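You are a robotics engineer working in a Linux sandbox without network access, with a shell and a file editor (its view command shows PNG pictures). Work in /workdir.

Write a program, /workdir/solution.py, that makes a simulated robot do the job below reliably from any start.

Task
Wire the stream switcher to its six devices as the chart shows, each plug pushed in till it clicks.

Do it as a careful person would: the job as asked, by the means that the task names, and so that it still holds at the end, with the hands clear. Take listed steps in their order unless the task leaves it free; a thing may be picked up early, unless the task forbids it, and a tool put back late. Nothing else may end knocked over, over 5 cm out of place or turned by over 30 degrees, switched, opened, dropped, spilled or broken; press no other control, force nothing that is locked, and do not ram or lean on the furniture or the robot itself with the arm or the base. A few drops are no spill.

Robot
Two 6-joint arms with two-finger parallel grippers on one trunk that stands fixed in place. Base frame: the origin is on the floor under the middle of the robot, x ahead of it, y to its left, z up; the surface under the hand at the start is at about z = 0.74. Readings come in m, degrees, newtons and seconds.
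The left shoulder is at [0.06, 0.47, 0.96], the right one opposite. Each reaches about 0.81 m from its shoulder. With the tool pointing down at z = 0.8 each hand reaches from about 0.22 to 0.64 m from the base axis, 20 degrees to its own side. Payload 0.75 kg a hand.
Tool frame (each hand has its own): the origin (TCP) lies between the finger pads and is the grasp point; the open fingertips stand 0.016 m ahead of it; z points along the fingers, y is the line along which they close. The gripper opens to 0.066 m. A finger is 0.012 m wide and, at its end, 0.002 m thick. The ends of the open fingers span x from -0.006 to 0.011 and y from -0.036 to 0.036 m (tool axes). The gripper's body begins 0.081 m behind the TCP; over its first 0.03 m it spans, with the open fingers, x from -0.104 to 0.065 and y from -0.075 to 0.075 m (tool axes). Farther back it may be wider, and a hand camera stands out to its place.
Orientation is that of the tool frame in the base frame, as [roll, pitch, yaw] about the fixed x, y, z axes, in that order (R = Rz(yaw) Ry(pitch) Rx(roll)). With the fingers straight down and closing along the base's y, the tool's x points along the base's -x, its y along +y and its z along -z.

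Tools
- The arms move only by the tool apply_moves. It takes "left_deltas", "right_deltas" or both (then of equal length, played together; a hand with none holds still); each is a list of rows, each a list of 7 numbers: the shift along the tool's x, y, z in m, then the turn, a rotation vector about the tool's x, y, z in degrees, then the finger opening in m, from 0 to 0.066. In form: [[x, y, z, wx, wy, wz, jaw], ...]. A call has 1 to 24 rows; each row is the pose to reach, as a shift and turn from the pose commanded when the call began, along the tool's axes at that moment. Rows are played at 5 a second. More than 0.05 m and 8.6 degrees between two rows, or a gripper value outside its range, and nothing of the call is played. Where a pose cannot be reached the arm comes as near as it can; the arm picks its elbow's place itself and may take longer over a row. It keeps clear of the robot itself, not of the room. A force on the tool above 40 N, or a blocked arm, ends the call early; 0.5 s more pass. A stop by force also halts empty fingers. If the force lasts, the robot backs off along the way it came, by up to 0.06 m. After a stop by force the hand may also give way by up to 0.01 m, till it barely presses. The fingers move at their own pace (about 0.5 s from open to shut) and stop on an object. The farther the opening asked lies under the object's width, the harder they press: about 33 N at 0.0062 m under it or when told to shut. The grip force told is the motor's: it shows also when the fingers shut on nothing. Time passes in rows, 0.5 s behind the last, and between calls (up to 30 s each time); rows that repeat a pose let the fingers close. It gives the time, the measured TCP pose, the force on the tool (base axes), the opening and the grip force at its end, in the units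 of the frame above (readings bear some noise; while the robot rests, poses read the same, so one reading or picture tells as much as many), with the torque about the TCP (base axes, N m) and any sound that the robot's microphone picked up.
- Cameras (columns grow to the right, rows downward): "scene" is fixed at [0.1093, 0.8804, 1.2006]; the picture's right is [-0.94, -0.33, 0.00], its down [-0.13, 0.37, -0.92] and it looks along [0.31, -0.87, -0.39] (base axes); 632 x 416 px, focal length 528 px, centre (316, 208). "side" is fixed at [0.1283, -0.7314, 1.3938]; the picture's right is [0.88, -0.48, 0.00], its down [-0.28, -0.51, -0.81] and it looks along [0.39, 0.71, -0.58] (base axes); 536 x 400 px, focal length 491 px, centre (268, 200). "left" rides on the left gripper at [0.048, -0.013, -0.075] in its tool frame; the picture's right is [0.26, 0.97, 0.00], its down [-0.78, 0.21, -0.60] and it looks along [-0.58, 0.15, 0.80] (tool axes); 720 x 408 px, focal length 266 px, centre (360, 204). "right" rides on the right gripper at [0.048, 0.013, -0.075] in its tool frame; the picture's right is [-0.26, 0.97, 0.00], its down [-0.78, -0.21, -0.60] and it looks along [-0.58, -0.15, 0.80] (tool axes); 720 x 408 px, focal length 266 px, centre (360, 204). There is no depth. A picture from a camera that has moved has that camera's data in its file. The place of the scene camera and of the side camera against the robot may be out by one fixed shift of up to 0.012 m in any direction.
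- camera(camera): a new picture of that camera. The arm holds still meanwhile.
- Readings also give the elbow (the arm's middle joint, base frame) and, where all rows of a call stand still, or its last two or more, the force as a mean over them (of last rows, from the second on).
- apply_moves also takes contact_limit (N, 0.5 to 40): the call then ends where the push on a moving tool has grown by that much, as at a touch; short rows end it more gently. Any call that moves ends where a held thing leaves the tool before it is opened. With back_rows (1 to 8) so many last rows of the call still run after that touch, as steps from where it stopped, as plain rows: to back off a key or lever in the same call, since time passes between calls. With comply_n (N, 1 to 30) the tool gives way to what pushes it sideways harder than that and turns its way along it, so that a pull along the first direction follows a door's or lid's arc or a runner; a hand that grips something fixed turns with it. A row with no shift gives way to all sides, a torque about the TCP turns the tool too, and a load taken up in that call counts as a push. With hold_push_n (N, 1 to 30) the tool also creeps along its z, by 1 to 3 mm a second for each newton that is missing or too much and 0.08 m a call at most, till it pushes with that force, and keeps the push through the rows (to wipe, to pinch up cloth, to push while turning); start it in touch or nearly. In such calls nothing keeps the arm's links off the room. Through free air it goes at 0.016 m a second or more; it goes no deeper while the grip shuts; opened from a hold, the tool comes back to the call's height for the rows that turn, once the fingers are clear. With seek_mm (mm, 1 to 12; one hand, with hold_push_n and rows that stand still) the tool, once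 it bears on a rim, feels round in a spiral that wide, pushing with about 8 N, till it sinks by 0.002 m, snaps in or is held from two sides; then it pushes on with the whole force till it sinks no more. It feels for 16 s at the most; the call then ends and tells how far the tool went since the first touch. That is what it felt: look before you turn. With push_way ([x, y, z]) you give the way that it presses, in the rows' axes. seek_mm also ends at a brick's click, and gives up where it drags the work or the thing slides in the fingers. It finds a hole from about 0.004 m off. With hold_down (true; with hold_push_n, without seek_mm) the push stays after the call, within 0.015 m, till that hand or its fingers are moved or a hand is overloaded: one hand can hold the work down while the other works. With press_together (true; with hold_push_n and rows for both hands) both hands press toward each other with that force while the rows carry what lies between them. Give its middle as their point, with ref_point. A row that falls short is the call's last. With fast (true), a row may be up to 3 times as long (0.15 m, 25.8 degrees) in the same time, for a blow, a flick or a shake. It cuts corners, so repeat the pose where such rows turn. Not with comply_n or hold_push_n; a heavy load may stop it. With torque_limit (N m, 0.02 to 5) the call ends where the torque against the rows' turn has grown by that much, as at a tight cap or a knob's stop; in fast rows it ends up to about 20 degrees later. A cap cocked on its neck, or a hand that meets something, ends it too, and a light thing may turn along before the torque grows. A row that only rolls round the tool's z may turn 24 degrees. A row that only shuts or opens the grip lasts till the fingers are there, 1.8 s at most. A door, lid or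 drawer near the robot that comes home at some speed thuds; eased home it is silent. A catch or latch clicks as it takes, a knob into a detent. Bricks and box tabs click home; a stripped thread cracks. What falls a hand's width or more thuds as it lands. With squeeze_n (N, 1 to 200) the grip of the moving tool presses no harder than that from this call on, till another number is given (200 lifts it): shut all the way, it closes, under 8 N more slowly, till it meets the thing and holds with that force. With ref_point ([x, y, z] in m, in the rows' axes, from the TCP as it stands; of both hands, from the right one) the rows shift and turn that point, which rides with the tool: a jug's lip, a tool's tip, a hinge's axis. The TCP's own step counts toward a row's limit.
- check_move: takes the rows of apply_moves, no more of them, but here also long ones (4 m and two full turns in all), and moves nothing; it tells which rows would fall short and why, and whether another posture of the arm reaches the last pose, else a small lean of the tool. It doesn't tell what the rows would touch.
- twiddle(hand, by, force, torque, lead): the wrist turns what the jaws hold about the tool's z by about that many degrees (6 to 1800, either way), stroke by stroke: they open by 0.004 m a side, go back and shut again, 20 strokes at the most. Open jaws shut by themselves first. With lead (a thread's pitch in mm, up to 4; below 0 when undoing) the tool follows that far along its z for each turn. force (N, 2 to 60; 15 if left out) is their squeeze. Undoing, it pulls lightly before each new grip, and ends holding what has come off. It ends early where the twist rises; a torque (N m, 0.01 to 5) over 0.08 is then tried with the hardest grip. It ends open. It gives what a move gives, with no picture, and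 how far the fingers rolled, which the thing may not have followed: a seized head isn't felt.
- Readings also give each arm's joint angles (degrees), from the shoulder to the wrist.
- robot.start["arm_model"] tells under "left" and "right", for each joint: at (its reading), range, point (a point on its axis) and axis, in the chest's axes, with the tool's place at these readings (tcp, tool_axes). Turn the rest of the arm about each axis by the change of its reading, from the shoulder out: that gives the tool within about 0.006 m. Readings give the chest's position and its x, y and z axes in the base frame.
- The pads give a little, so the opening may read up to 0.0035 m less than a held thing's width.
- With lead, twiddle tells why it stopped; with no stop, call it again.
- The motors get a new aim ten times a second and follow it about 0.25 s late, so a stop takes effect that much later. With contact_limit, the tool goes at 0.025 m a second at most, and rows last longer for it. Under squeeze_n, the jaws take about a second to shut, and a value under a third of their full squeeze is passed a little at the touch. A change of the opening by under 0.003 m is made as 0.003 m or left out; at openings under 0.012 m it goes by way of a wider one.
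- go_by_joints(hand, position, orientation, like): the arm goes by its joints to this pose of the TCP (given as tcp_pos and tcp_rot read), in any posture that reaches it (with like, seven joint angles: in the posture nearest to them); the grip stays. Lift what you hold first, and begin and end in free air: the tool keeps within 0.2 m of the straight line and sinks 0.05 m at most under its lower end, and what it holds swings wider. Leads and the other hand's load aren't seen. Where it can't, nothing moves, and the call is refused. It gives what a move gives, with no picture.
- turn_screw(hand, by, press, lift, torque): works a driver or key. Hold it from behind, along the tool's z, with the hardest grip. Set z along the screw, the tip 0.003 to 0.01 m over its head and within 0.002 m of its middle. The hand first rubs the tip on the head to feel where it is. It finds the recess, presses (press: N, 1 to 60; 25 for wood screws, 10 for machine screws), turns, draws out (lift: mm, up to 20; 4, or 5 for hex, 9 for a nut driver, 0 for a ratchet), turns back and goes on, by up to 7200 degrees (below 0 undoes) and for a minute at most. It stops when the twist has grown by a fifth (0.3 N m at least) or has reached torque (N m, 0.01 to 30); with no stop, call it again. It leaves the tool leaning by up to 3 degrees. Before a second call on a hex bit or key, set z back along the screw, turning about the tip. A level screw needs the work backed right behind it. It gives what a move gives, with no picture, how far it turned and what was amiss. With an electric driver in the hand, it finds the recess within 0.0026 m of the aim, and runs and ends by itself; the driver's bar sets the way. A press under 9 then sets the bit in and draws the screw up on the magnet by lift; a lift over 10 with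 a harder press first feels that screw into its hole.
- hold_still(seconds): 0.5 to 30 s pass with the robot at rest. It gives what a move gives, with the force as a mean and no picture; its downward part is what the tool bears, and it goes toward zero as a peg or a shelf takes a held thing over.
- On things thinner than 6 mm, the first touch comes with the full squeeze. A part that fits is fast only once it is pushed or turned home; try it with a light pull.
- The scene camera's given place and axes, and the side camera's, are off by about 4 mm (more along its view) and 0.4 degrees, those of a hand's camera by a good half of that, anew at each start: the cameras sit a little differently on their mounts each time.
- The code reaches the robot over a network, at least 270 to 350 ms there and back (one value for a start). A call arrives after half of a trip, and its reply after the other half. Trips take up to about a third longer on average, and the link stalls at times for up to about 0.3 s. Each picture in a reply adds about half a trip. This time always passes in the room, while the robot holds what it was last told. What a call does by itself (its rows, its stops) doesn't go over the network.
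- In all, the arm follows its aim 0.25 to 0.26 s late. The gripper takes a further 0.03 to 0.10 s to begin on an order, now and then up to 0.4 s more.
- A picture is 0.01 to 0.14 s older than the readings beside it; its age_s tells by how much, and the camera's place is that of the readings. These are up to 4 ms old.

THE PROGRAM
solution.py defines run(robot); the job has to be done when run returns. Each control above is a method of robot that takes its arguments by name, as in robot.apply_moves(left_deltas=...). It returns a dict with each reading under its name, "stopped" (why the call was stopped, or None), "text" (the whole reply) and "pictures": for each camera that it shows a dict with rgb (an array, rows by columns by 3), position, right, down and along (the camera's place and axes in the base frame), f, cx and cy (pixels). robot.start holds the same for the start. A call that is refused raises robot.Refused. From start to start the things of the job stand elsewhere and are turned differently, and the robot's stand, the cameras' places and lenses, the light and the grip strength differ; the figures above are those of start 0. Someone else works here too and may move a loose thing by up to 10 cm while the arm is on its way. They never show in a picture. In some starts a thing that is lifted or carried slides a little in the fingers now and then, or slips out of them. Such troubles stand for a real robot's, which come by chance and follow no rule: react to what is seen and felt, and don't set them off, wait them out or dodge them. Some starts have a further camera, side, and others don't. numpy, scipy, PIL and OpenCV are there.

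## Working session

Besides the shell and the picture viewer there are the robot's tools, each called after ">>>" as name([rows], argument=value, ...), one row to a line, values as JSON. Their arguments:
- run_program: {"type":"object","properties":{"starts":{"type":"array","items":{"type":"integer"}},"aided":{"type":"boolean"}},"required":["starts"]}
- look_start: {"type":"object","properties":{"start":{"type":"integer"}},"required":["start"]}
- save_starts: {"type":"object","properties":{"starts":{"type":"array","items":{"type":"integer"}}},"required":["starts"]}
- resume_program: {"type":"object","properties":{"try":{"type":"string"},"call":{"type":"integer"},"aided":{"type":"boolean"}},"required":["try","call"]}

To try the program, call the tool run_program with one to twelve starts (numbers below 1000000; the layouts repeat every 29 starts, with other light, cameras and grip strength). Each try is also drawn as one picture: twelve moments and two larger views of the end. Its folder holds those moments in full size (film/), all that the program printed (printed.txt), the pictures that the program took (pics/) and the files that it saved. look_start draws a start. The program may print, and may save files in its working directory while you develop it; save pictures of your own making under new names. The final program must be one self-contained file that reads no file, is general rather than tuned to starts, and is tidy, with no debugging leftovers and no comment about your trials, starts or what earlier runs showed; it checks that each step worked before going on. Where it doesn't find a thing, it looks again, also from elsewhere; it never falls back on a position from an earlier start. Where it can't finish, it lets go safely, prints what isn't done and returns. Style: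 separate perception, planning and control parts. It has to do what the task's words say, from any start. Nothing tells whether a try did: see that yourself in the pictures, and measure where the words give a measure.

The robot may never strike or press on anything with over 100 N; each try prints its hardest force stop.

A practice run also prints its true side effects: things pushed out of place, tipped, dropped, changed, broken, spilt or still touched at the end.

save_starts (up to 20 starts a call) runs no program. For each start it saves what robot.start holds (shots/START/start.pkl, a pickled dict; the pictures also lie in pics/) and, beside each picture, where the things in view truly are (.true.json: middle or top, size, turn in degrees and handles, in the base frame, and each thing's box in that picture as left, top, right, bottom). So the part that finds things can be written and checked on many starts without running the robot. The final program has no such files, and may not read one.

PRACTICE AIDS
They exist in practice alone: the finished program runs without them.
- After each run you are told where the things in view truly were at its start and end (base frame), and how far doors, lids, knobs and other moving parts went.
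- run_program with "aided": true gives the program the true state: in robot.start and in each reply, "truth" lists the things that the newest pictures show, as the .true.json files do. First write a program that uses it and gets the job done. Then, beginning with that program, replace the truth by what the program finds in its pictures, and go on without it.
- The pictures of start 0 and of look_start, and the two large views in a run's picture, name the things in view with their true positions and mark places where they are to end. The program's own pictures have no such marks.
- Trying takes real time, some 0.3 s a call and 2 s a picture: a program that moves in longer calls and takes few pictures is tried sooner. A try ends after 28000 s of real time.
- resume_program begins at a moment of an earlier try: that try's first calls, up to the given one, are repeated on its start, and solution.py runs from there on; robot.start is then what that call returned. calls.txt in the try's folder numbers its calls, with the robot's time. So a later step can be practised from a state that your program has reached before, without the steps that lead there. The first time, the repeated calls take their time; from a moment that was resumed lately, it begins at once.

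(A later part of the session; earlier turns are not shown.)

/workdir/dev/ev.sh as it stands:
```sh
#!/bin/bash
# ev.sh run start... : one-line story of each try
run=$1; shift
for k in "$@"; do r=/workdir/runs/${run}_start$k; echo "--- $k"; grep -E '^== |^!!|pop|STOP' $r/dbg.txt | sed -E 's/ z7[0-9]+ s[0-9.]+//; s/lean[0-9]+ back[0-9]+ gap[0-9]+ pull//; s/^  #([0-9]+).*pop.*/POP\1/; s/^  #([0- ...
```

```bash
cd /workdir; for k in 99 139 141 95 102 101 61 63 68 75 79 57; do echo "$k: printed=[$(cat runs/024_start$k/printed.txt | head -5)] snaps=$(grep -c snap runs/024_start$k/dbg.txt) pops=$(grep -c pop runs/024_start$k/dbg.txt) $(grep '^real' runs/024_start$k/dbg.txt)"; done; dev/ev.sh 024 99 139 141 95 102 101 61 63 68 75 79 57
```

```text
99: printed=[] snaps=11 pops=0 real 1986 cpu 90 calls 970
139: printed=[] snaps=13 pops=1 real 2149 cpu 102 calls 1024
141: printed=[] snaps=12 pops=0 real 1948 cpu 99 calls 951
95: printed=[] snaps=12 pops=0 real 1740 cpu 100 calls 841
102: printed=[] snaps=12 pops=0 real 1860 cpu 95 calls 906
101: printed=[] snaps=12 pops=0 real 2129 cpu 104 calls 1005
61: printed=[] snaps=12 pops=0 real 1741 cpu 85 calls 840
63: printed=[] snaps=12 pops=0 real 1841 cpu 104 calls 865
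68: printed=[] snaps=11 pops=0 real 2125 cpu 111 calls 959
75: printed=[] snaps=12 pops=0 real 1701 cpu 81 calls 782
79: printed=[] snaps=12 pops=0 real 1610 cpu 73 calls 737
57: printed=[] snaps=12 pops=0 real 1664 cpu 79 calls 797
--- 99
!91 hooks [('green', 'red')];91 spot g(465,-156,-29) r 0 g(509,-16,0);112 spot r(437,-40,7) r 0 r(509,-77,0);STOP123;!123 stopped in row 5 (right hand): the held thing left the tool; the commanded pose is no;128 spot r(442,-40,6) r 0 r(509,-77,0);148 spot g(508,-13,4) r 0 g(494,-32,0);167 spot r(508,-77,3) r 0 r(494,-3,0);!186 unhooked g(432,-199,-39) g(494,-38,-4) r(494,2,16) r(438,37,17);186 switcher g(494,-38,-4) r 0 ;228 power g(433,-199,-36) r 0 ;276 spot r(466,-8,36) r 0 r(480,-64,0);298 spot r(438,38,21) l 0 r(509,-22,0);321 spot w(483,89,-21) l 0 w(409,-46,0);343 switcher w(472,135,21) l 0 ;389 monitor w(422,-62,-22) r 0 ;440 switcher p(401,384,-17) l 0 ;!495 search purple True;495 mic p(425,379,71) l 0 ;550 switcher y(425,241,-17) l 0 ;STOP608;!608 stopped in row 3 (left hand): the force on the tool passed its limit at 40 N (the rea;!610 left in [13.7  0.1 -0.8][-0.5  0.1 -0.1];616 switcher y(548,147,1) l 0 ;STOP646;!646 stopped in row 4 (left hand): the force on the tool passed its limit at 40 N (the rea;656 router y(463,313,36) l 0 ;708 camera r(509,-26,-3) l 0 ;!754 search red True;754 switcher r(463,-25,-76) l 0 ;833 switcher b(491,-318,-29) r 0 ;880 drag b(440,-273,-65) r 0 b(416,-181,-38);893 speaker b(479,-255,-53) r 0 ;
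--- 139
!72 hooks [('green', 'red')];72 spot g(431,-126,-8) r 0 g(473,-36,0);93 spot r(410,-59,17) r 0 r(462,-110,0);114 spot g(473,-37,8) r 0 g(444,-66,0);134 spot r(463,-107,4) r 0 r(458,-28,0);!152 unhooked g(448,-63,1) g(433,-198,-22) r(455,-27,20) r(392,5,21);152 spot r(455,-27,20) r 0 r(461,-96,0);176 spot r(393,5,20) l 0 r(458,-30,0);199 monitor w(397,71,4) r 0 ;244 switcher w(381,113,69) l 0 ;294 spot y(414,223,33) l 0 y(446,174,0);312 switcher p(398,393,-37) l 0 ;359 mic p(397,364,62) l 0 ;412 switcher y(445,178,11) l 0 ;453 router y(376,283,38) l 0 ;510 camera r(458,-30,2) l 0 ;!557 search red True;!565 search green False;565 switcher r(443,-28,-66) l 0 ;!622 search green True;622 spot b(422,-317,35) r 0 b(430,-283,-20);640 speaker b(431,-280,-9) r 0 ;685 switcher b(459,-230,-3) r 0 ;727 drag g(391,-16,31) r 0 g(266,18,-7);POP735;!735 out of reach;!737 out of reach;!738 out of reach;!739 out of reach;768 monitor w(508,-172,-11) r 0 ;!817 search white True;817 switcher g(375,16,31) r 0 ;862 power g(429,-194,-21) r 0 ;917 switcher w(420,99,61) l 0 ;!931 the plug cannot be pushed home with this grip;939 switcher w(389,106,69) l 0 ;
--- 141
!78 hooks [('yellow', 'white')];78 spot y(457,305,20) l 0 y(505,214,0);96 spot w(471,257,0) l 0 w(493,296,0);116 spot y(505,213,-3) l 0 y(490,252,0);!134 no aside w(496,295,1);!134 unhooked y(429,378,31) y(493,254,6) w(496,295,1) w(475,186,-6);!134 no aside w(475,186,-6);134 spot y(429,378,31) l 0 y(522,342,0);152 spot w(524,280,-18) l 0 w(478,290,0);STOP162;!162 stopped in row 5 (left hand): the held thing left the tool; the commanded pose is now;170 spot b(445,-213,-13) r 0 b(499,-204,0);188 switcher g(454,-33,-9) l 0 ;241 power g(445,-108,-29) r 0 ;300 spot r(442,66,1) l 0 r(482,34,0);321 spot r(441,138,9) l 0 r(508,76,0);342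 drag w(493,182,1) l 0 w(396,182,-148);!344 the cord is not where it was seen;350 spot w(477,182,-29) l 0 w(416,-16,0);370 monitor w(423,-27,-33) r 8 ;!418 search blue True;418 switcher w(450,278,74) l 0 ;462 spot y(510,343,3) l 0 y(497,292,0);483 switcher p(450,453,-9) l 0 ;532 mic p(442,468,68) l 0 ;580 switcher y(495,226,-6) l 0 ;618 router y(501,290,-11) l 0 ;657 camera r(507,73,-3) l 0 ;698 switcher r(487,85,-64) l 0 ;736 speaker b(499,-204,-1) r 0 ;807 spot b(485,-118,7) r 0 b(451,44,0);827 switcher b(416,61,77) l 0 ;STOP866;!866 stopped in row 4 (left hand): the force on the tool passed its limit at 40 N (the rea;STOP878;!878 stopped in row 4 (left hand): the force on the tool passed its limit at 40 N (the rea;!881 left in [10.8  0.4 -0.7][-0.4  0.5 -0. ];887 switcher b(550,89,3) l 0 ;
--- 95
!71 hooks [('yellow', 'white')];71 spot y(496,218,-1) l 0 y(515,123,0);89 spot w(506,158,-27) l 0 w(519,210,0);110 spot y(515,118,-12) l 0 y(515,166,0);131 spot w(521,208,-4) l 0 w(519,129,0);!150 unhooked y(517,164,-3) y(502,297,19) w(517,127,-16) w(471,95,-15);153 spot r(484,-65,-22) r 0 r(518,-69,0);181 spot r(515,2,-11) l 0 r(518,-27,0);206 spot g(397,-112,7) r 0 g(518,-114,0);226 spot w(472,95,-15) l 0 w(418,-123,-20);249 monitor w(419,-127,-34) r 0 ;292 switcher w(479,102,59) l 0 ;341 switcher p(439,363,-20) l 0 ;389 mic p(442,371,74) l 0 ;453 switcher y(518,164,-2) l 0 ;494 router y(502,298,21) l 0 ;538 camera r(520,-27,-8) l 0 ;580 switcher r(473,-31,-79) l 0 ;626 spot g(418,-211,-45) r 0 g(517,-211,0);644 speaker b(464,-324,-33) r 0 ;683 switcher b(502,-265,-33) r 8 ;726 switcher g(525,-117,-17) r 0 ;765 power g(516,-218,-18) r 0 ;
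--- 102
!76 hooks [('red', 'green')];76 spot r(452,-43,23) r 0 r(528,-178,0);99 spot g(469,-158,-25) r 0 g(484,-100,0);118 spot r(524,-186,-14) r 0 r(498,-143,0);137 spot g(482,-102,-6) r 0 g(512,-181,0);!155 unhooked r(500,-144,0) r(432,38,44) g(441,-224,-18) g(510,-186,-14);158 spot r(500,-144,0) r 0 r(469,-106,0);181 spot r(432,38,39) r 0 r(483,-23,0);204 spot w(468,85,7) l 0 w(424,-59,0);228 monitor w(429,-65,-23) r 0 ;279 switcher w(435,110,67) l 0 ;336 spot y(463,208,-3) l 0 y(503,185,0);354 switcher p(481,333,-13) l 0 ;404 mic p(476,375,58) l 0 ;452 switcher y(505,186,0) l 0 ;492 router y(468,284,16) l 0 ;529 camera r(484,-24,2) l 0 ;577 switcher r(454,-19,-75) l 0 ;627 spot g(443,-227,-23) r 0 g(521,-221,0);645 switcher b(439,-292,-28) r 0 ;!692 search green True;692 speaker b(406,-300,-76) r 0 ;734 switcher g(552,-199,-17) r 10 ;781 power g(448,-174,-83) r 0 ;841 monitor w(557,-163,-2) r 0 ;
--- 101
!78 hooks [('white', 'red')];78 spot w(455,-22,-3) r 0 w(498,-113,0);98 spot r(442,-95,-31) r 0 r(495,-38,0);116 spot w(501,-117,-11) r 0 w(497,-82,0);134 spot r(495,-42,-8) r 0 r(468,-119,0);!153 unhooked w(498,-86,-3) w(476,53,18) r(469,-123,-16) r(420,-154,-16);156 spot w(476,53,18) r 0 w(495,-37,0);180 spot r(468,-123,-18) r 0 r(433,20,0);198 switcher r(419,-154,-26) r 0 ;257 camera r(486,60,13) l 0 ;303 spot g(435,-332,-6) r 0 g(521,-325,0);322 speaker b(388,-450,-14) r 0 ;357 switcher b(403,-381,-13) r 0 ;STOP421;!421 stopped in row 3 (right hand): the force on the tool passed its limit at 40 N (the re;!424 left in [29.1 -3.2  5.9][ 0.5 -0.4  0. ];432 switcher b(555,-141,9) r 0 ;STOP454;!454 stopped in row 4 (right hand): the force on the tool passed its limit at 40 N (the re;463 switcher b(530,-126,16) r 0 ;!471 the fingers do not hold the plug by its sides;477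 switcher b(528,-126,17) r 0 ;!484 the fingers do not hold the plug by its sides;490 switcher b(528,-126,17) r 0 ;!497 the fingers do not hold the plug by its sides;505 switcher g(456,-248,14) r 0 ;542 power g(518,-325,-10) r 0 ;578 monitor w(499,-85,-3) r 0 ;618 switcher w(497,-33,43) r 0 ;664 spot y(523,102,5) l 0 y(505,76,0);682 spot p(486,280,-11) l 0 p(427,-30,0);700 switcher p(428,-36,-26) r 0 ;748 mic p(408,232,54) l 0 ;798 switcher y(525,81,12) l 0 ;842 router y(517,173,12) l 0 ;!907 search blue True;907 switcher b(525,-146,15) r 0 ;
--- 61
!74 hooks [];74 spot b(484,-329,-27) r 0 b(514,-315,0);98 switcher g(434,-111,-1) r 0 ;143 power g(445,-202,-37) r 0 ;193 spot r(464,-58,5) r 0 r(515,-120,0);216 spot r(459,16,23) r 0 r(515,-28,0);240 spot w(518,108,27) l 0 w(455,-62,0);260 monitor w(460,-63,-19) r 0 ;319 switcher w(467,103,60) l 0 ;361 spot y(447,216,12) l 0 y(511,177,0);379 switcher p(434,371,12) l 0 ;431 mic p(408,374,76) l 0 ;487 switcher y(510,182,7) l 0 ;532 router y(436,298,42) l 0 ;579 camera r(516,-29,0) l 0 ;620 switcher r(486,-97,-79) l 0 ;!626 the plug is not where it was seen;631 spot r(486,-99,-80) l 0 r(455,33,0);!640 the fingers do not hold the plug by its sides;646 drag r(478,-47,-74) l 0 r(413,66,-30);!656 out of reach;662 switcher r(458,-35,-80) l 0 ;716 speaker b(514,-320,-17) r 0 ;756 switcher b(512,-266,-30) r 14 ;
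--- 63
!72 hooks [];72 spot g(488,-246,30) r 0 g(500,-282,0);101 monitor w(462,11,-6) r 0 ;142 switcher w(447,20,66) r 0 ;183 spot y(503,142,-5) l 0 y(486,93,0);202 spot p(483,284,7) l 0 p(427,-25,0);220 switcher p(428,-35,-32) r 0 ;277 mic p(420,262,73) l 0 ;328 switcher y(488,90,-7) l 0 ;373 router y(510,216,20) l 0 ;412 spot r(497,-123,-7) r 0 r(429,18,0);434 spot r(468,8,34) r 0 r(449,31,0);457 switcher r(559,-207,-0) r 8 ;536 camera r(468,29,-44) l 0 ;582 speaker b(448,-420,17) r 0 ;STOP590;!590 stopped in row 1 (right hand): the force on the tool passed its limit at 40 N (the re;597 speaker b(449,-425,15) r 0 ;STOP607;!607 stopped in row 1 (right hand): the force on the tool passed its limit at 40 N (the re;614 drag b(398,-436,8) r 0 b(353,-436,0);STOP625;!625 stopped in row 1 (right hand): the force on the tool passed its limit at 40 N (the re;632 speaker b(450,-423,14) r 0 ;STOP641;!641 stopped in row 1 (right hand): the force on the tool passed its limit at 40 N (the re;648 speaker b(451,-424,13) r 0 ;!701 search blue True;701 switcher b(447,-305,22) r 0 ;743 switcher g(504,-271,16) r 0 ;785 power g(534,-316,-10) r 0 ;
--- 68
!74 hooks [];74 spot r(480,-42,15) r 0 r(463,-63,0);102 spot r(463,27,16) l 0 r(491,-21,0);125 spot g(476,-124,25) r 0 g(497,-114,0);149 spot w(487,86,6) l 0 w(392,-44,0);174 monitor w(400,-54,-31) r 0 ;289 switcher w(452,116,68) l 0 ;341 spot y(461,237,-12) l 0 y(510,268,0);359 switcher p(420,377,42) l 0 ;408 mic p(354,380,81) l 0 ;456 switcher y(515,277,32) l 0 ;493 router y(503,317,22) l 0 ;547 camera r(493,-21,-1) l 0 ;STOP596;!596 stopped in row 12 (left hand): the force on the tool passed its limit at 43 N (the re;STOP608;!608 stopped in row 10 (left hand): the force on the tool passed its limit at 47 N (the re;!610 left in [ 8.6 -0.8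 -0.1][-0.4  1.6 -1.4];616 camera r(553,334,2) l 0 ;STOP645;!645 stopped in row 10 (left hand): the force on the tool passed its limit at 46 N (the re;!660 search red True;660 switcher r(464,-15,-72) l 0 ;711 spot b(443,-284,28) r 0 b(444,-84,0);732 speaker b(462,-338,-44) r 0 ;775 switcher b(442,-73,44) r 0 ;STOP816;!816 stopped in row 4 (right hand): the force on the tool passed its limit at 40 N (the re;833 switcher g(496,-112,4) r 0 ;878 power g(505,-197,-9) r 0 ;
--- 75
!73 hooks [];73 spot r(442,-45,10) r 0 r(505,-72,0);96 spot r(434,26,6) r 0 r(503,-30,0);117 spot g(439,-136,-19) r 0 g(509,-125,0);137 spot w(500,104,9) l 0 w(404,-51,-20);162 monitor w(408,-59,-37) r 0 ;210 switcher w(453,116,66) r 0 ;257 spot y(518,228,12) l 0 y(489,174,0);275 switcher p(435,369,-1) l 0 ;327 mic p(420,360,71) l 0 ;379 switcher y(491,172,-2) l 0 ;421 router y(504,297,16) l 0 ;463 camera r(502,-32,-4) l 0 ;505 switcher r(465,-26,-77) l 0 ;556 spot g(411,-203,-32) r 0 g(507,-206,0);577 speaker b(439,-315,2) r 0 ;618 switcher b(469,-215,13) r 0 ;655 switcher g(507,-128,-22) r 0 ;693 power g(505,-211,-17) r 0 ;
--- 79
!71 hooks [];71 spot r(444,-40,12) r 0 r(461,-71,0);94 monitor w(419,66,25) r 0 ;!143 search white True;143 switcher w(378,71,70) r 0 ;192 spot y(466,157,6) l 0 y(455,138,0);212 switcher p(413,313,27) l 0 ;258 mic p(366,323,74) l 0 ;310 switcher y(457,136,0) l 0 ;349 router y(459,227,8) l 0 ;402 spot r(462,-69,0) r 0 r(380,0,0);420 camera r(412,-15,15) l 0 ;465 switcher r(433,-89,-76) l 0 ;518 spot g(465,-306,10) r 0 g(493,-281,0);538 switcher b(432,-355,32) r 0 ;577 speaker b(446,-382,-60) r 0 ;617 switcher g(453,-237,8) r 0 ;659 power g(494,-282,-12) r 0 ;
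--- 57
!72 hooks [];72 spot g(468,-143,-9) r 0 g(520,-135,0);94 spot w(484,63,-25) l 0 w(434,-31,0);116 switcher w(513,132,14) l 0 ;170 monitor w(454,-65,-34) r 0 ;228 spot y(438,190,-22) l 0 y(511,184,0);247 switcher p(471,365,38) l 0 ;296 mic p(388,352,75) l 0 ;353 switcher y(537,199,24) l 0 ;392 router y(514,266,22) l 0 ;428 camera r(515,-36,-24) l 0 ;466 switcher r(462,-27,-76) l 0 ;511 spot b(494,-326,7) r 0 b(494,-300,0);531 switcher g(518,-140,-6) r 0 ;573 power g(462,-220,-31) r 0 ;627 switcher b(494,-298,3) r 0 ;668 speaker b(508,-258,-37) r 0 ;!683 the plug or its socket cannot be made out;691 speaker b(490,-277,-38) r 0 ;!707 the plug or its socket cannot be made out;715 speaker b(490,-275,-41) r 0 ;
```

```bash
cd /workdir; for k in 99 139 141 95 102 101 61 63 68 75 79 57; do echo "-- $k"; grep '^?? ' runs/024_start$k/dbg.txt | grep ' g ' | tail -3 | cut -c1-110; done; ls runs/024_start102 runs/024_start102/film
```

```text
-- 99
??  #935 pow g [-0.5  0.4 -0.1][ 0.1  0.4 -4. ] s1.00 seen1.00 
??  #941 swi g [-0.6 -0.4 -0.2][0.7 0.7 2.9] s1.00 seen1.00 
-- 139
??  #992 swi g [-0.5 -0.5 -0.1][0.5 0.5 2.2] s1.00 seen1.00 
??  #1001 pow g [-0.2  0.2 -0.1][ 1.   0.3 -1.6] s1.00 seen1.00 
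-- 141
??  #937 swi g [-1.1  0.1 -0.1][0.  0.3 2.4] s1.00 seen1.00 
??  #947 pow g [-0.8  0.9  0. ][-0.   0.2 -5.4] s1.00 seen1.00 
-- 95
??  #803 pow g [-0.1  0.1 -0.1][ 0.2  0.4 -1.3] s1.00 seen1.00 
??  #812 swi g [-0.2 -0.2 -0.1][0.5 0.3 1. ] s1.00 seen1.00 
-- 102
??  #835 pow g [-0.1  0.1 -0.1][ 0.5  0.3 -0.8] s1.00 seen1.00 
??  #874 pow g [-0.3  0.1  0. ][ 0.6  0.2 -0.7] s1.00 seen1.00 
??  #877 swi g [ 0.2 -0.2 -0.2][0.4 0.6 2.6] s1.00 seen1.00 
-- 101
??  #992 swi g [-1.6 -0.4 -0. ][0.  0.2 2.9] s1.00 seen1.00 
??  #1001 pow g [-0.6  0.2 -0.1][ 0.6  0.2 -1. ] s1.00 seen1.00 
-- 61
??  #798 swi g [-1.2 -0.3 -0. ][0.7 0.3 1.7] s1.00 seen1.00 
??  #836 pow g [-0.2  0.4 -0. ][ 1.   0.2 -1.8] s1.00 seen1.00 
-- 63
??  #827 pow g [-1.4 -0.1 -0.1][ 0.6  0.3 -0.7] s0.98 seen1.00 
??  #836 swi g [-0.5 -0.4 -0. ][0.5 0.3 0.8] s1.00 seen1.00 
-- 68
??  #921 pow g [-1.4 -0.2  0.1][ 0.7  0.2 -0. ] s1.00 seen1.00 
??  #930 swi g [-0.8 -0.5  0.1][0.8 0.4 2.2] s0.98 seen1.00 
-- 75
??  #744 pow g [-0.6  0.5  0.1][-0.   0.2 -4.4] s1.00 seen1.00 
??  #753 swi g [-0.1 -0.2 -0.1][0.9 0.5 0.8] s1.00 seen1.00 
-- 79
??  #699 pow g [-0.9  0.4 -0. ][ 0.9  0.2 -1. ] s1.00 seen1.00 
??  #708 swi g [-0.4 -0.2  0. ][0.7 0.3 1.2] s1.00 seen1.00 
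-- 57
??  #762 pow g [-0.3  0.2 -0. ][ 0.8  0.2 -1.5] s1.00 seen1.00 
??  #768 swi g [-1.6 -0.4 -0.1][0.3 0.3 2.8] s1.00 seen1.00 
runs/024_start102:
calls.txt
dbg.txt
film
film.png
log.pkl
pics
printed.txt
solution.py

runs/024_start102/film:
00_0s.png
01_49s.png
02_80s.png
03_135s.png
04_213s.png
05_298s.png
06_465s.png
07_608s.png
08_754s.png
09_930s.png
10_1089s.png
11_1294s.png
```

```bash
cd /workdir; sed -n '/#600 /,/#660 /p' runs/024_start99/dbg.txt | cut -c1-220 | head -120
```

```text
  #600 t867 la [531.9 147.9 776.3] F[-14.6, 6.3, 4.4] w14.8  
    push ff6 [13.4  0.6 -0.6][-0.1  0.5  0. ] u[0.3 0.1]
  #601 t868 la [531.9 147.9 776.2] F[-19.4, 7.1, 4.6] w14.8  
    push ff8 [13.4  0.6 -0.7][-0.1  0.5  0. ] u[0.3 0.1]
  #602 t870 la [532.  147.9 776.1] F[-23.7, 8.7, 4.6] w14.8  
    push ff10 [13.5  0.6 -0.7][-0.1  0.5  0. ] u[0.4 0.1]
  #603 t872 la [532.1 148.  776. ] F[-28.6, 10.7, 5.2] w14.8  
    push ff12 [13.6  0.7 -0.8][-0.1  0.5  0. ] u[0.5 0.2]
  #604 t873 la [532.2 148.2 775.9] F[-29.6, 10.4, 5.4] w14.8  
    push ff14 [13.7  0.9 -0.9][-0.2  0.6 -0. ] u[0.6 0.4]
  #605 t875 la [532.3 148.2 775.8] F[-28.1, 6.5, 4.8] w14.8  
    push ff16 [13.8  0.9 -1. ][-0.2  0.6 -0. ] u[0.7 0.4]
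  #606 t880 la [534.5 148.1 775.2] F[-34.9, 12.0, -0.4] w14.8  
    push ff18 [16.1  0.4 -1.3][-0.8 -0.2 -0.5] u[ 3.1 -0.1] rock
  #607 t881 la [534.6 148.1 775.2] F[-35.7, 12.9, 1.0] w14.8  
    push ff18 [16.2  0.5 -1.3][-0.8 -0.1 -0.3] u[3.1 0.1]
  #608 t882 la [534.4 147.6 775.7] F[-3.5, 1.5, 2.0] w14.8 STOP 3 (left hand): the force on the tool passed its limit at 40 N (the readings are from after the stop); the commanded 
!! #608 stopped in row 3 (left hand): the force on the tool passed its limit at 40 N (the readings
  #609 t884 lh [534.3 147.6 775.8] F[-2.7, 1.8, 1.8] w14.8  
  look 610 {'swi': 1.0} [548.7  42.6   0.1] held [-9.5  0.  17.8][ 179.2  -19.6 -179.7] s1.00 b0.85 slid eng
!! #610 left in [13.7  0.1 -0.8][-0.5  0.1 -0.1]
  #611 t886 la [535.3 146.4 775.7] F[4.8, -3.9, -0.3] w26.8  
  #612 t887 la [525.  152.2 806.5] F[9.4, -7.1, -3.6] w26.8  
  #613 t889 la [488.5 150.6 891.3] F[8.0, -6.8, -0.7] w65.7  
  #614 t890 lg [423.5 148.9 900.2] F[-7.4, 4.7, -0.5] w65.7  
  #615 t892 la [479.3 148.2 858.6] F[1.7, -0.2, 2.1] w65.7  
  look 616 {'swi': 1.0, 'rou': 1.0, 'cam': 1.0, 'mic': 1.0}  
??  #616 swi y [ 0.2 -0.1 -0.1][-0.6  0.4  0.5] s1.00 seen1.00 
== #616 switcher y(548,147,1) z763 s1.00 l lean31 back18 gap5 pull0 
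  #617 t894 la [504.7 147.6 832.6] F[1.9, -0.6, 3.3] w29.8  
  look 618 {'swi': 1.0, 'cam': 1.0, 'mic': 1.0}  
    sight [548.2 147.5 763. ][-0.3  1.   0.7] s1.00 seen1.00 b0.25 from [548.3 147.5 762.9][-0.6  0.5  0.6]
  #619 t896 la [519.6 147.2 796.1] F[-7.6, 5.9, 3.4] w25.8  
  look 620 {'swi': 1.0, 'cam': 1.0, 'mic': 1.0}  
    sight [547.6 147.3 763.5][-0.2  0.9  0.7] s1.00 seen1.00 b0.21 from [548.2 147.5 763. ][-0.3  1.   0.7]
  #621 t898 la [520.1 145.9 792. ] F[-0.3, -0.1, 3.5] w25.8  
  #622 t900 la [528.  144.9 777.5] F[-6.3, 6.1, 3.3] w25.8  
  #623 t901 la [528.6 147.1 777.2] F[-8.9, 5.9, 5.3] w14.8  
  look 624 {'swi': 1.0, 'cam': 1.0, 'mic': 1.0}  
    grasped [-9.   0.  21.3][179.9 -31.2 179.2] s1.00 b0.11 sd0.5 from [-9.4  0.3 21.8][179.7 -32.  179.8]
  #625 t903 lh [528.2 147.  777. ] F[-8.8, 6.4, 5.1] w14.8  
  look 626 {'swi': 1.0} [548.3  42.3   0. ] held [-9.   0.  21.3][179.9 -31.2 179.2] s1.00 b0.12 eng
  #627 t905 la [528.4 147.3 777.2] F[-9.9, 5.4, 6.4] w14.8  
    push ff0 [11.9  0.2  0.5][0.1 0.4 0.4] u[ 0.1 -0.2]
  #628 t906 la [528.4 147.3 777.2] F[-14.8, 8.9, 4.9] w14.8  
    push ff2 [11.8  0.2  0.4][0.2 0.7 0.3] u[ 0.1 -0.1]
  #629 t908 la [528.6 147.2 777.2] F[-11.5, 3.7, 5.8] w14.8  
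    push ff4 [12.   0.2  0.3][0.1 0.5 0.6] u[ 0.4 -0.1]
  #630 t909 la [528.6 147.3 777.2] F[-13.3, 3.0, 5.2] w14.8  
    push ff6 [12.   0.3  0.4][0.2 0.4 0.5] u[ 0.4 -0. ]
  #631 t911 la [528.8 147.2 776.9] F[-12.5, 0.5, 6.0] w14.8  
    push ff8 [12.2  0.2  0.1][0.1 0.4 0.6] u[ 0.6 -0.1]
  #632 t912 la [528.8 147.4 776.9] F[-20.7, 6.1, 6.1] w14.8  
    push ff10 [12.2  0.2  0.1][0.3 0.5 0.2] u[ 0.6 -0.1]
  #633 t914 la [528.9 147.3 776.9] F[-17.3, 1.2, 5.8] w14.8  
    push ff12 [12.3  0.2  0.1][-0.   0.5  0.5] u[ 0.7 -0.1]
  #634 t915 la [529.  147.3 776.8] F[-20.9, 2.7, 5.9] w14.8  
    push ff14 [12.4  0.2  0. ][-0.1  0.5  0.6] u[ 0.7 -0.1]
  #635 t916 la [529.1 147.4 776.8] F[-25.8, 3.5, 5.1] w14.8  
    push ff16 [12.5  0.2  0. ][-0.   0.6  0.3] u[ 0.8 -0.1]
  #636 t921 la [530.7 147.9 777. ] F[-28.3, 6.8, 1.4] w14.8  
    push ff18 [14.1  0.3  0.3][-0.5  0.4 -0.3] u[ 2.5 -0. ] rock
  #637 t923 la [530.7 147.9 777.1] F[-35.1, 11.8, 2.9] w14.8  
    push ff18 [14.1  0.4  0.4][-0.5  0.5  0. ] u[2.5 0.1]
  #638 t927 la [532.4 147.8 776.4] F[-26.6, 6.2, 3.4] w14.8  
    push ff18 [15.9  0.4 -0.3][-1.   0.3  0.3] u[4.2 0.1] rock
  #639 t929 la [532.4 147.8 776.4] F[-29.7, 7.8, 3.6] w14.8  
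    push ff18 [15.9  0.5 -0.3][-0.9  0.3  0.3] u[4.3 0.1]
  #640 t933 la [534.3 147.7 776.4] F[-28.2, 7.2, -0.3] w14.8  
    push ff20 [17.7 -0.  -0.3][-0.8  0.4 -0.3] u[ 6.1 -0.3] rock
  #641 t935 lh [534.3 147.7 776.5] F[-28.3, 6.2, -0.4] w14.8  
  look 642 {'swi': 0.96} [548.7  42.8   0.1] held [-5.4  0.1 19.1][179.9 -31.2 179.2] s1.00 b0.39 slid eng
  #643 t937 la [534.4 147.7 776.5] F[-29.6, 8.0, 1.8] w14.8  
    push ff20 [13.3 -0.2 -0.3][-0.9  0.4 -0.1] u[0.1 0.1]
  #644 t942 la [537.3 148.2 776.1] F[-28.5, 2.4, -0.9] w14.8  
    push ff22 [16.3 -0.  -0.4][-0.7  0.1 -0.6] u[3.1 0.2] rock
  #645 t943 la [537.3 148.2 776.3] F[-34.7, 9.8, -1.3] w14.8  
    push ff22 [16.2  0.2 -0.3][-0.8  0.2 -0.2] u[3.1 0.5]
  #646 t945 la [536.8 147.1 776.7] F[0.9, -1.2, 1.6] w14.8 STOP 4 (left hand): the force on the tool passed its limit at 40 N (the readings are from after the stop); the commanded 
!! #646 stopped in row 4 (left hand): the force on the tool passed its limit at 40 N (the readings
  #647 t946 lh [536.8 147.2 776.7] F[1.6, -0.7, 1.2] w14.8  
  look 648 {'swi': 1.0} [548.5  42.4   0.1] held [-3.4  0.3 17.9][179.8 -31.3 179.3] s0.97 b0.62 slid eng
  #649 t948 la [536.6 146.6 776.5] F[-0.6, -1.0, -1.3] w26.8  
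  #650 t949 la [519.3 152.8 803.6] F[7.6, -5.6, -4.6] w26.8  
  #651 t951 la [483.6 150.  892.7] F[7.3, -6.1, -2.1] w65.7  
  #652 t953 lg [422.9 149.  900.7] F[-8.2, 5.9, -0.5] w65.7  
  #653 t954 la [478.8 149.  855.4] F[1.1, -1.0, 2.5] w65.7  
  look 654 {'swi': 1.0, 'rou': 1.0, 'cam': 1.0, 'mic': 1.0}  
??  #654 swi y [ 0.5 -0.  -0.2][-0.7  0.6  0.4] s0.98 seen1.00 
  map y(456,302,-10) r(510,-27,-3) r(470,-67,9) b(491,-318,-33) b(458,-379,-29) | yellow rb
  #655 t956 lg [388.5 304.1 900.2] F[6.1, -4.0, -0.8] w65.7  
  look 656 {'rou': 1.0, 'cam': 1.0, 'mic': 1.0}  
  map y(463,313,36)* r(510,-27,-3) r(470,-67,9) b(491,-318,-33) b(458,-379,-29) | yellow rb
== #656 router y(463,313,36) z746 s1.00 l lean19 back18 gap7 pull0 
  #657 t960 la [435.6 292.8 818.6] F[-5.5, 4.4, 2.6] w29.8  
  look 658 {'rou': 1.0, 'cam': 1.0, 'mic': 0.98}  
    sight [462.1 313.3 746.5][-0.1  0.1 36.5] s1.00 seen1.00 b0.13 from [462.7 313.2 746.3][-0.   0.7 36.2]
  #659 t962 la [442.1 297.1 778.6] F[-5.4, 3.6, 3.8] w29.8  
  look 660 {'rou': 1.0, 'cam': 1.0, 'mic': 0.9}  
    sight [461.9 313.5 746.7][ 0.2 -0.2 36.4] s1.00 seen1.00 b0.06 from [462.1 313.3 746.5][-0.1  0.1 36.5]
  #661 t964 la [447.9 301.5 759.8] F[-5.7, 1.9, 3.4] w29.8  
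  #662 t965 la [448.4 301.3 759.6] F[-4.6, 1.5, 3.3] w14.8  
  look 663 {'rou': 1.0, 'cam': 1.0, 'mic': 1.0}  
    grasped [-13.    0.3  18.1][-179.2  -18.7  179.2] s1.00 b0.30 sd0.5 from [-12.7   1.9  18.3][-179.2  -19.1  179.8]
  #664 t968 la [449.7 300.8 785.3] F[4.4, -2.0, -5.4] w14.8  
  look 665 {'cam': 0.86, 'mic': 0.98}  held [-13.1   0.3  18.1][-179.1  -18.5  179. ] s1.00 b0.15
  #666 t971 la [489.7 439.6 807.7] F[-0.5, -1.0, -0.6] w14.8  
  look 667 {'cam': 1.0, 'mic': 1.0}  held [-13.    0.3  18.1][-179.1  -18.6  179. ] s1.00 b0.17
  #668 t973 la [486.8 448.5 795. ] F[1.3, -1.4, 2.9] w14.8  
  look 669 {'rou': 1.0} [542.9 441.4   2.1] held [-13.    0.3  18.2][-179.2  -18.7  179.1] s1.00 b0.26
  #670 t976 la [508.8 439.3 775.9] F[-6.2, -0.5, 3.0] w14.8  
  look 671 {'rou': 1.0} [543.  441.1   2.1] held [-12.9   0.3  18.2][-179.2  -18.8  179.2] s1.00 b0.37
   lined h0.0 [-3.1 -0.7 -0.2][-0.2 -0.  -0.2]
  #672 t979 la [513.7 440.1 776.1] F[-10.7, 0.2, 5.4] w14.8  
    push ff0 [ 1.8 -0.  -0.1][-0.1  0.2 -0.1] u[4.9 0.6]
  look 673 {'rou': 1.0} [542.7 441.1   1.9] held [-13.    0.3  18.1][-179.2  -18.7  179.2] s1.00 b0.39 eng
  #674 t981 la [514.9 440.2 775.9] F[-12.2, 0.1, 5.9] w14.8  
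    push ff0 [ 3.3  0.1 -0.2][-0.1  0.2  0.1] u[1.2 0.3]
  #675 t982 lh [515.1 440.2 775.9] F[-11.7, -0.5, 6.2] w14.8  
  look 676 {'rou': 1.0} [542.6 441.    2. ] held [-13.    0.3  18.1][-179.2  -18.7  179.2] s1.00 b0.43 eng
```

View /workdir/runs/024_start102/film.png

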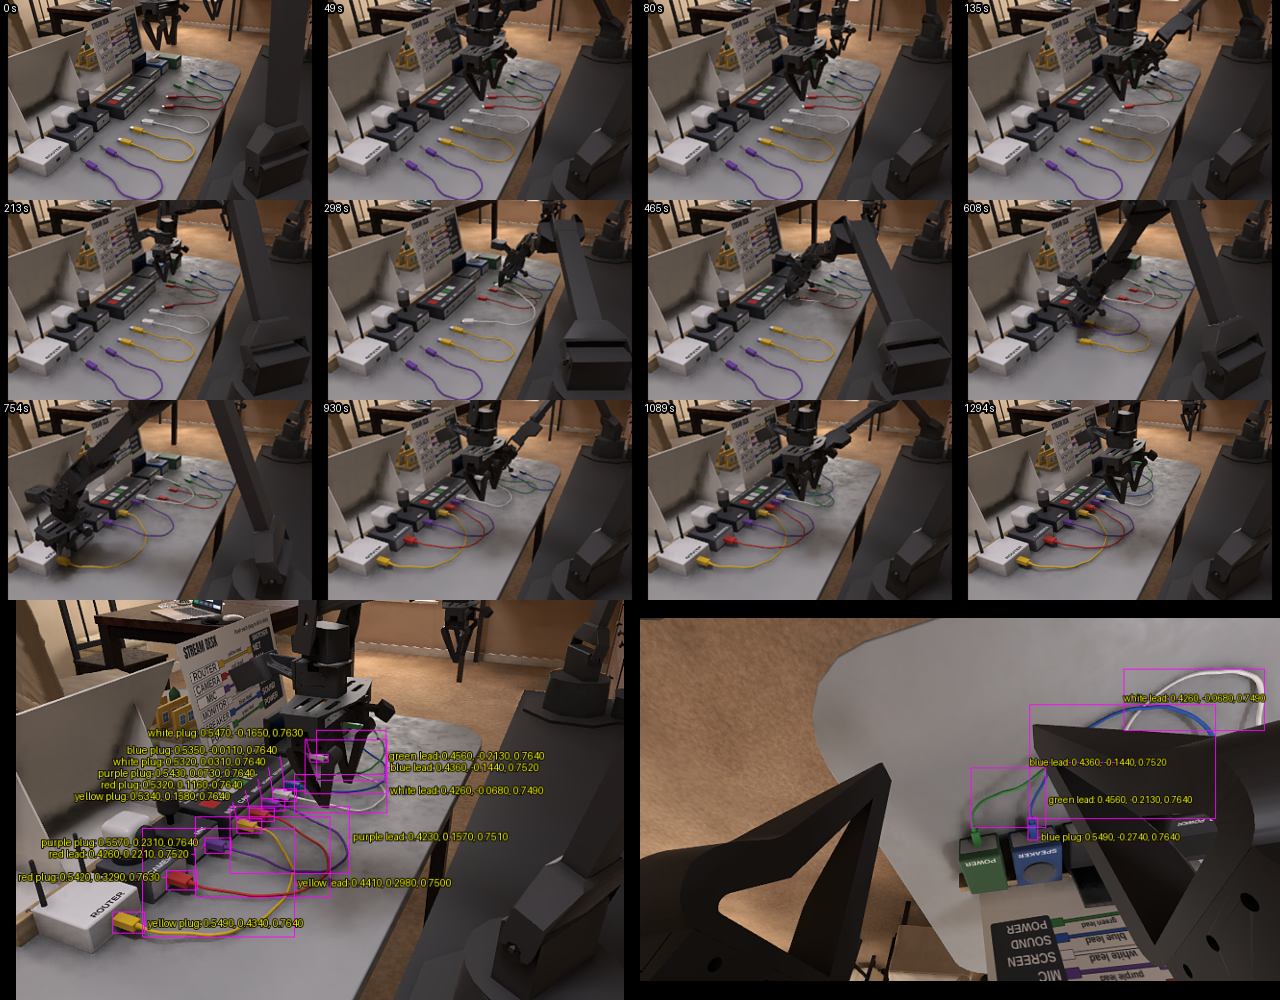

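```bash
cd /workdir; sed -n '/#570 /,/#600 /p' runs/024_start99/dbg.txt | cut -c1-200; echo ------; sed -n '/#578 /,/#612 /p' runs/024_start68/dbg.txt | cut -c1-200
```

```text
  #570 t825 la [520.6 147.3 776.2] F[-13.1, 7.9, 4.6] w14.8  
    push ff0 [ 2.  -0.2 -0.6][ 0.3  0.5 -0.1] u[0.6 0.5]
  #571 t827 la [521.9 147.4 776.3] F[-5.8, 2.0, 3.4] w14.8  
    push ff2 [ 3.4 -0.1 -0.3][0.2 0.1 0. ] u[1.9 0.7]
  #572 t828 lh [522.  147.4 776.2] F[-4.9, 1.4, 3.0] w14.8  
  look 573 {'swi': 1.0} [548.6  42.7   0.1] held [-11.3  -0.1  18.4][ 179.2  -19.6 -179.7] s1.00 b0.51 eng
   entered True [ 3.5 -0.1 -0.6][ 0.2  0.1 -0.1] u[0. 0.]
  #574 t830 la [522.1 147.3 776. ] F[-11.1, 6.5, 6.3] w14.8  
    push ff0 [ 3.6 -0.2 -0.7][-0.1  0.3  0. ] u[ 0.1 -0.1]
  #575 t832 la [522.7 147.4 775.9] F[-6.0, 3.0, 3.5] w14.8  
    push ff2 [ 4.2 -0.1 -0.8][-0.2  0.2  0.1] u[ 0.7 -0. ]
  #576 t833 la [523.1 147.5 775.9] F[-17.2, 8.8, 3.7] w14.8  
    push ff4 [ 4.5  0.  -0.8][-0.   0.3 -0. ] u[1.  0.1]
  #577 t835 la [525.6 147.7 775.9] F[-8.9, 2.5, 0.6] w14.8  
    push ff6 [ 7.1  0.  -0.6][-0.4  0.  -0.1] u[3.6 0.1]
  #578 t836 la [525.8 147.6 775.9] F[-18.8, 9.1, 1.6] w14.8  
    push ff6 [ 7.3  0.  -0.7][-0.4  0.1  0. ] u[3.8 0.1]
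  #579 t838 la [526.7 147.8 776. ] F[-16.0, 3.9, 4.1] w14.8  
    push ff8 [ 8.1  0.1 -0.6][-0.5  0.1 -0.2] u[4.7 0.2]
  #580 t839 la [526.9 147.8 776. ] F[-17.1, 5.3, 3.3] w14.8  
    push ff8 [ 8.3  0.1 -0.6][-0.5  0.1 -0.1] u[4.9 0.2]
  #581 t841 la [527.8 147.8 775.9] F[-25.4, 10.9, 3.4] w14.8  
    push ff10 [ 9.3  0.1 -0.8][-0.6  0.2 -0.2] u[5.8 0.1]
  #582 t842 la [528.  147.8 775.9] F[-24.2, 10.2, 3.8] w14.8  
    push ff10 [ 9.5  0.  -0.8][-0.6  0.2 -0.3] u[6.  0.1]
  #583 t844 lh [528.2 147.8 775.9] F[-23.7, 8.0, 4.6] w14.8  
  #585 t846 lh [531.6 148.3 775.8] F[-18.9, 8.1, -0.1] w14.8  
  #586 t847 lh [531.6 148.3 775.8] F[-19.0, 7.6, 0.7] w14.8  
~~ retaken 1
  look 587 {'swi': 1.0} [548.6  42.9   0.1] held [-11.3  -0.1  18.4][ 179.2  -19.6 -179.7] s1.00 b0.58 eng
  #588 t849 la [532.  148.1 775.9] F[-31.6, 13.1, 5.4] w14.8  
    push ff12 [13.5  0.3 -0.7][-0.6  0.1 -0.2] u[ 0.4 -0.1]
  #589 t851 la [532.  148.2 775.9] F[-30.8, 11.9, 5.7] w14.8  
    push ff12 [13.5  0.3 -0.7][-0.6  0.2 -0.1] u[ 0.4 -0. ]
  #590 t852 la [532.  148.2 775.9] F[-30.9, 11.7, 5.2] w14.8  
    push ff12 [13.5  0.3 -0.7][-0.6  0.2 -0.1] u[ 0.4 -0. ]
  #591 t854 la [532.1 148.1 775.9] F[-30.9, 10.7, 5.5] w14.8  
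    push ff12 [13.6  0.2 -0.7][-0.6  0.2 -0.1] u[ 0.5 -0.1]
  #592 t855 la [532.1 148.1 775.9] F[-29.2, 11.2, 7.4] w14.8  
    push ff12 [13.6  0.2 -0.7][-0.6  0.2 -0.1] u[ 0.5 -0.1]
  #593 t857 la [532.2 148.  775.9] F[-31.9, 12.6, 6.9] w14.8  
    push ff14 [13.6  0.2 -0.8][-0.5  0.3 -0.1] u[ 0.6 -0.2]
  #594 t858 la [531.7 147.6 776.3] F[-6.4, 4.2, 0.2] w14.8  
  #595 t860 lh [531.6 147.7 776.4] F[-9.5, 6.5, 0.8] w14.8  
  look 596 {'swi': 1.0} [548.5  42.5   0.1] held [-11.3  -0.1  18.4][ 179.2  -19.6 -179.7] s1.00 b0.57 eng
  #597 t862 la [531.7 147.8 776.3] F[-14.5, 8.1, 6.1] w14.8  
    push ff0 [13.1  0.4 -0.5][-0.3  0.6 -0.1] u[ 0.1 -0. ]
  #598 t863 la [531.8 147.8 776.3] F[-10.4, 5.2, 4.5] w14.8  
    push ff2 [13.3  0.4 -0.5][-0.2  0.6 -0.1] u[ 0.2 -0. ]
  #599 t865 la [531.8 147.9 776.2] F[-15.9, 7.9, 5.7] w14.8  
    push ff4 [13.3  0.6 -0.6][-0.1  0.6 -0.1] u[0.2 0.1]
  #600 t867 la [531.9 147.9 776.3] F[-14.6, 6.3, 4.4] w14.8  
------
  #578 t907 lh [532.3 334.1 776.8] F[-14.2, 1.4, 1.2] w18.8  
  look 579 {'cam': 1.0} [553.9 334.7   0.6] held [-10.5  -0.3  19.3][ 179.6  -24.9 -179.8] s0.82 b0.59 eng
   entered True [ 5.1 -0.4  0.8][-0.1 -0.1  0.3] u[0. 0.]
  #580 t910 la [532.6 333.8 776.5] F[-14.5, 4.1, 7.0] w18.8  
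    push ff0 [ 5.4 -0.9  0.3][ 0.1  0.3 -0.2] u[ 0.2 -0.5]
  #581 t911 la [533.4 333.8 776.5] F[-14.6, 3.4, 6.2] w18.8  
    push ff2 [ 6.1 -1.   0.3][ 0.1  0.4 -0.2] u[ 1.  -0.6]
  #582 t913 la [533.8 333.9 776.6] F[-12.0, 2.1, 5.5] w18.8  
    push ff4 [ 6.5 -0.7  0.5][0.3 0.2 0. ] u[ 1.4 -0.3]
  #583 t914 la [534.  333.9 776.5] F[-18.1, 3.2, 7.1] w18.8  
    push ff6 [ 6.7 -0.7  0.4][0.3 0.2 0.1] u[ 1.6 -0.2]
  #584 t916 la [534.3 334.3 776.6] F[-19.6, 0.7, 8.6] w18.8  
    push ff8 [ 7.  -0.3  0.4][0.  0.3 0.2] u[1.9 0.1]
  #585 t917 la [534.4 334.4 776.6] F[-20.0, 1.7, 9.0] w18.8  
    push ff10 [ 7.1 -0.2  0.4][-0.1  0.3  0.2] u[2.  0.3]
  #586 t919 la [534.7 334.4 776.6] F[-22.7, 0.7, 9.9] w18.8  
    push ff12 [ 7.5 -0.1  0.6][0.2 0.1 0.3] u[2.3 0.3]
  #587 t920 la [534.7 334.5 776.6] F[-29.9, 4.0, 9.3] w18.8  
    push ff14 [ 7.5 -0.1  0.5][0.2 0.1 0.2] u[2.4 0.3]
  #588 t922 la [534.9 334.6 776.5] F[-31.5, 3.0, 7.8] w18.8  
    push ff16 [ 7.6 -0.2  0.3][-0.2  0.2 -0.1] u[2.5 0.2]
  #589 t926 la [540.6 334.8 777. ] F[-21.8, 2.8, -3.5] w18.8  
    push ff18 [13.7 -0.5  1.4][-0.9 -1.1 -0.7] u[ 8.6 -0.1] rock
  #590 t928 lh [540.6 334.8 777.1] F[-20.7, 3.6, -2.0] w18.8  
  look 591 {'cam': 1.0} [553.7 335.4   0.6] held [-5.5 -0.3 16.9][ 179.6  -25.  -179.8] s0.92 b0.56 slid eng
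  #592 t930 la [541.3 334.7 776.2] F[-34.7, 5.9, 2.0] w18.8  
    push ff18 [ 8.7 -1.   0.3][-0.6 -0.2 -0.4] u[0.4 0.1]
  #593 t935 la [543.5 334.8 776.2] F[-30.7, 4.5, 2.7] w18.8  
    push ff18 [11.  -0.8  0.3][-0.7 -0.5 -0. ] u[2.8 0.2] rock
  #594 t936 la [543.6 334.8 776.1] F[-37.0, 5.0, 3.4] w18.8  
    push ff18 [11.1 -0.8  0.2][-0.7 -0.4 -0. ] u[2.8 0.2]
  #595 t941 la [543.7 334.7 776.1] F[-33.2, 5.8, 4.7] w18.8  
    push ff18 [11.1 -0.8  0.1][-0.6 -0.2 -0. ] u[2.8 0.2] rock
  #596 t944 la [543.4 333.4 776.4] F[-1.0, -1.0, 0.9] w18.8 STOP 12 (left hand): the force on the tool passed its limit at 43 N (the readings are from after the stop); the commande 
!! #596 stopped in row 12 (left hand): the force on the tool passed its limit at 43 N (the reading
  #597 t946 lh [543.4 333.4 776.5] F[-1.8, -0.2, 1.0] w18.8  
  look 598 {'cam': 1.0} [553.4 334.6   0.7] held [-3.1 -0.1 15.9][ 179.5  -25.1 -179.6] s0.97 b0.87 slid eng
  #599 t948 la [543.8 333.6 776.1] F[-8.8, -0.4, 12.4] w18.8  
    push ff0 [ 8.8 -0.6 -0.2][0.7 0.8 0.2] u[0.7 0.1]
  #600 t950 la [543.8 333.8 776.1] F[-10.2, 0.8, 13.1] w18.8  
    push ff2 [ 8.9 -0.4 -0.2][0.7 0.7 0.2] u[0.7 0.3]
  #601 t951 la [543.8 333.9 776.2] F[-13.7, 0.1, 10.5] w18.8  
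    push ff4 [ 8.9 -0.3 -0.1][0.6 0.7 0.3] u[0.7 0.4]
  #602 t953 la [543.9 334.  776.1] F[-16.9, 0.6, 9.9] w18.8  
    push ff6 [ 8.9 -0.3 -0.1][0.4 0.7 0.1] u[0.8 0.4]
  #603 t954 la [543.9 334.  776.2] F[-18.3, 0.3, 8.8] w18.8  
    push ff8 [ 9.  -0.2  0. ][0.6 0.6 0. ] u[0.8 0.5]
  #604 t956 la [544.1 334.1 776.2] F[-16.4, 0.2, 10.8] w18.8  
    push ff10 [ 9.2 -0.1  0. ][0.7 0.3 0.2] u[1.  0.6]
  #605 t957 la [544.2 334.5 776.3] F[-20.5, 0.2, 10.8] w18.8  
    push ff12 [9.3 0.2 0.1][0.4 0.4 0.2] u[1.1 0.9]
  #606 t959 la [544.2 334.5 776.3] F[-21.4, 0.3, 10.4] w18.8  
    push ff14 [9.3 0.3 0.2][0.4 0.3 0.2] u[1.2 1. ]
  #607 t960 la [544.2 334.7 776.3] F[-27.6, 1.5, 9.4] w18.8  
    push ff16 [9.3 0.4 0.2][0.4 0.3 0.1] u[1.2 1.1]
  #608 t963 la [543.8 334.1 776.5] F[1.4, -0.7, 2.8] w18.8 STOP 10 (left hand): the force on the tool passed its limit at 47 N (the readings are from after the stop); the commande 
!! #608 stopped in row 10 (left hand): the force on the tool passed its limit at 47 N (the reading
  #609 t964 lh [543.7 334.  776.5] F[2.3, -1.4, 1.8] w18.8  
  look 610 {'cam': 0.98} [553.3 334.4   0.7] held [-3.1 -0.1 15.9][ 179.5  -25.1 -179.6] s1.00 b0.97 eng
!! #610 left in [ 8.6 -0.8 -0.1][-0.4  1.6 -1.4]
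  #611 t966 la [543.  332.4 776.3] F[0.7, -0.5, -0.1] w30.8  
  #612 t968 la [526.9 338.1 806.7] F[8.0, -2.0, -5.0] w30.8  
```

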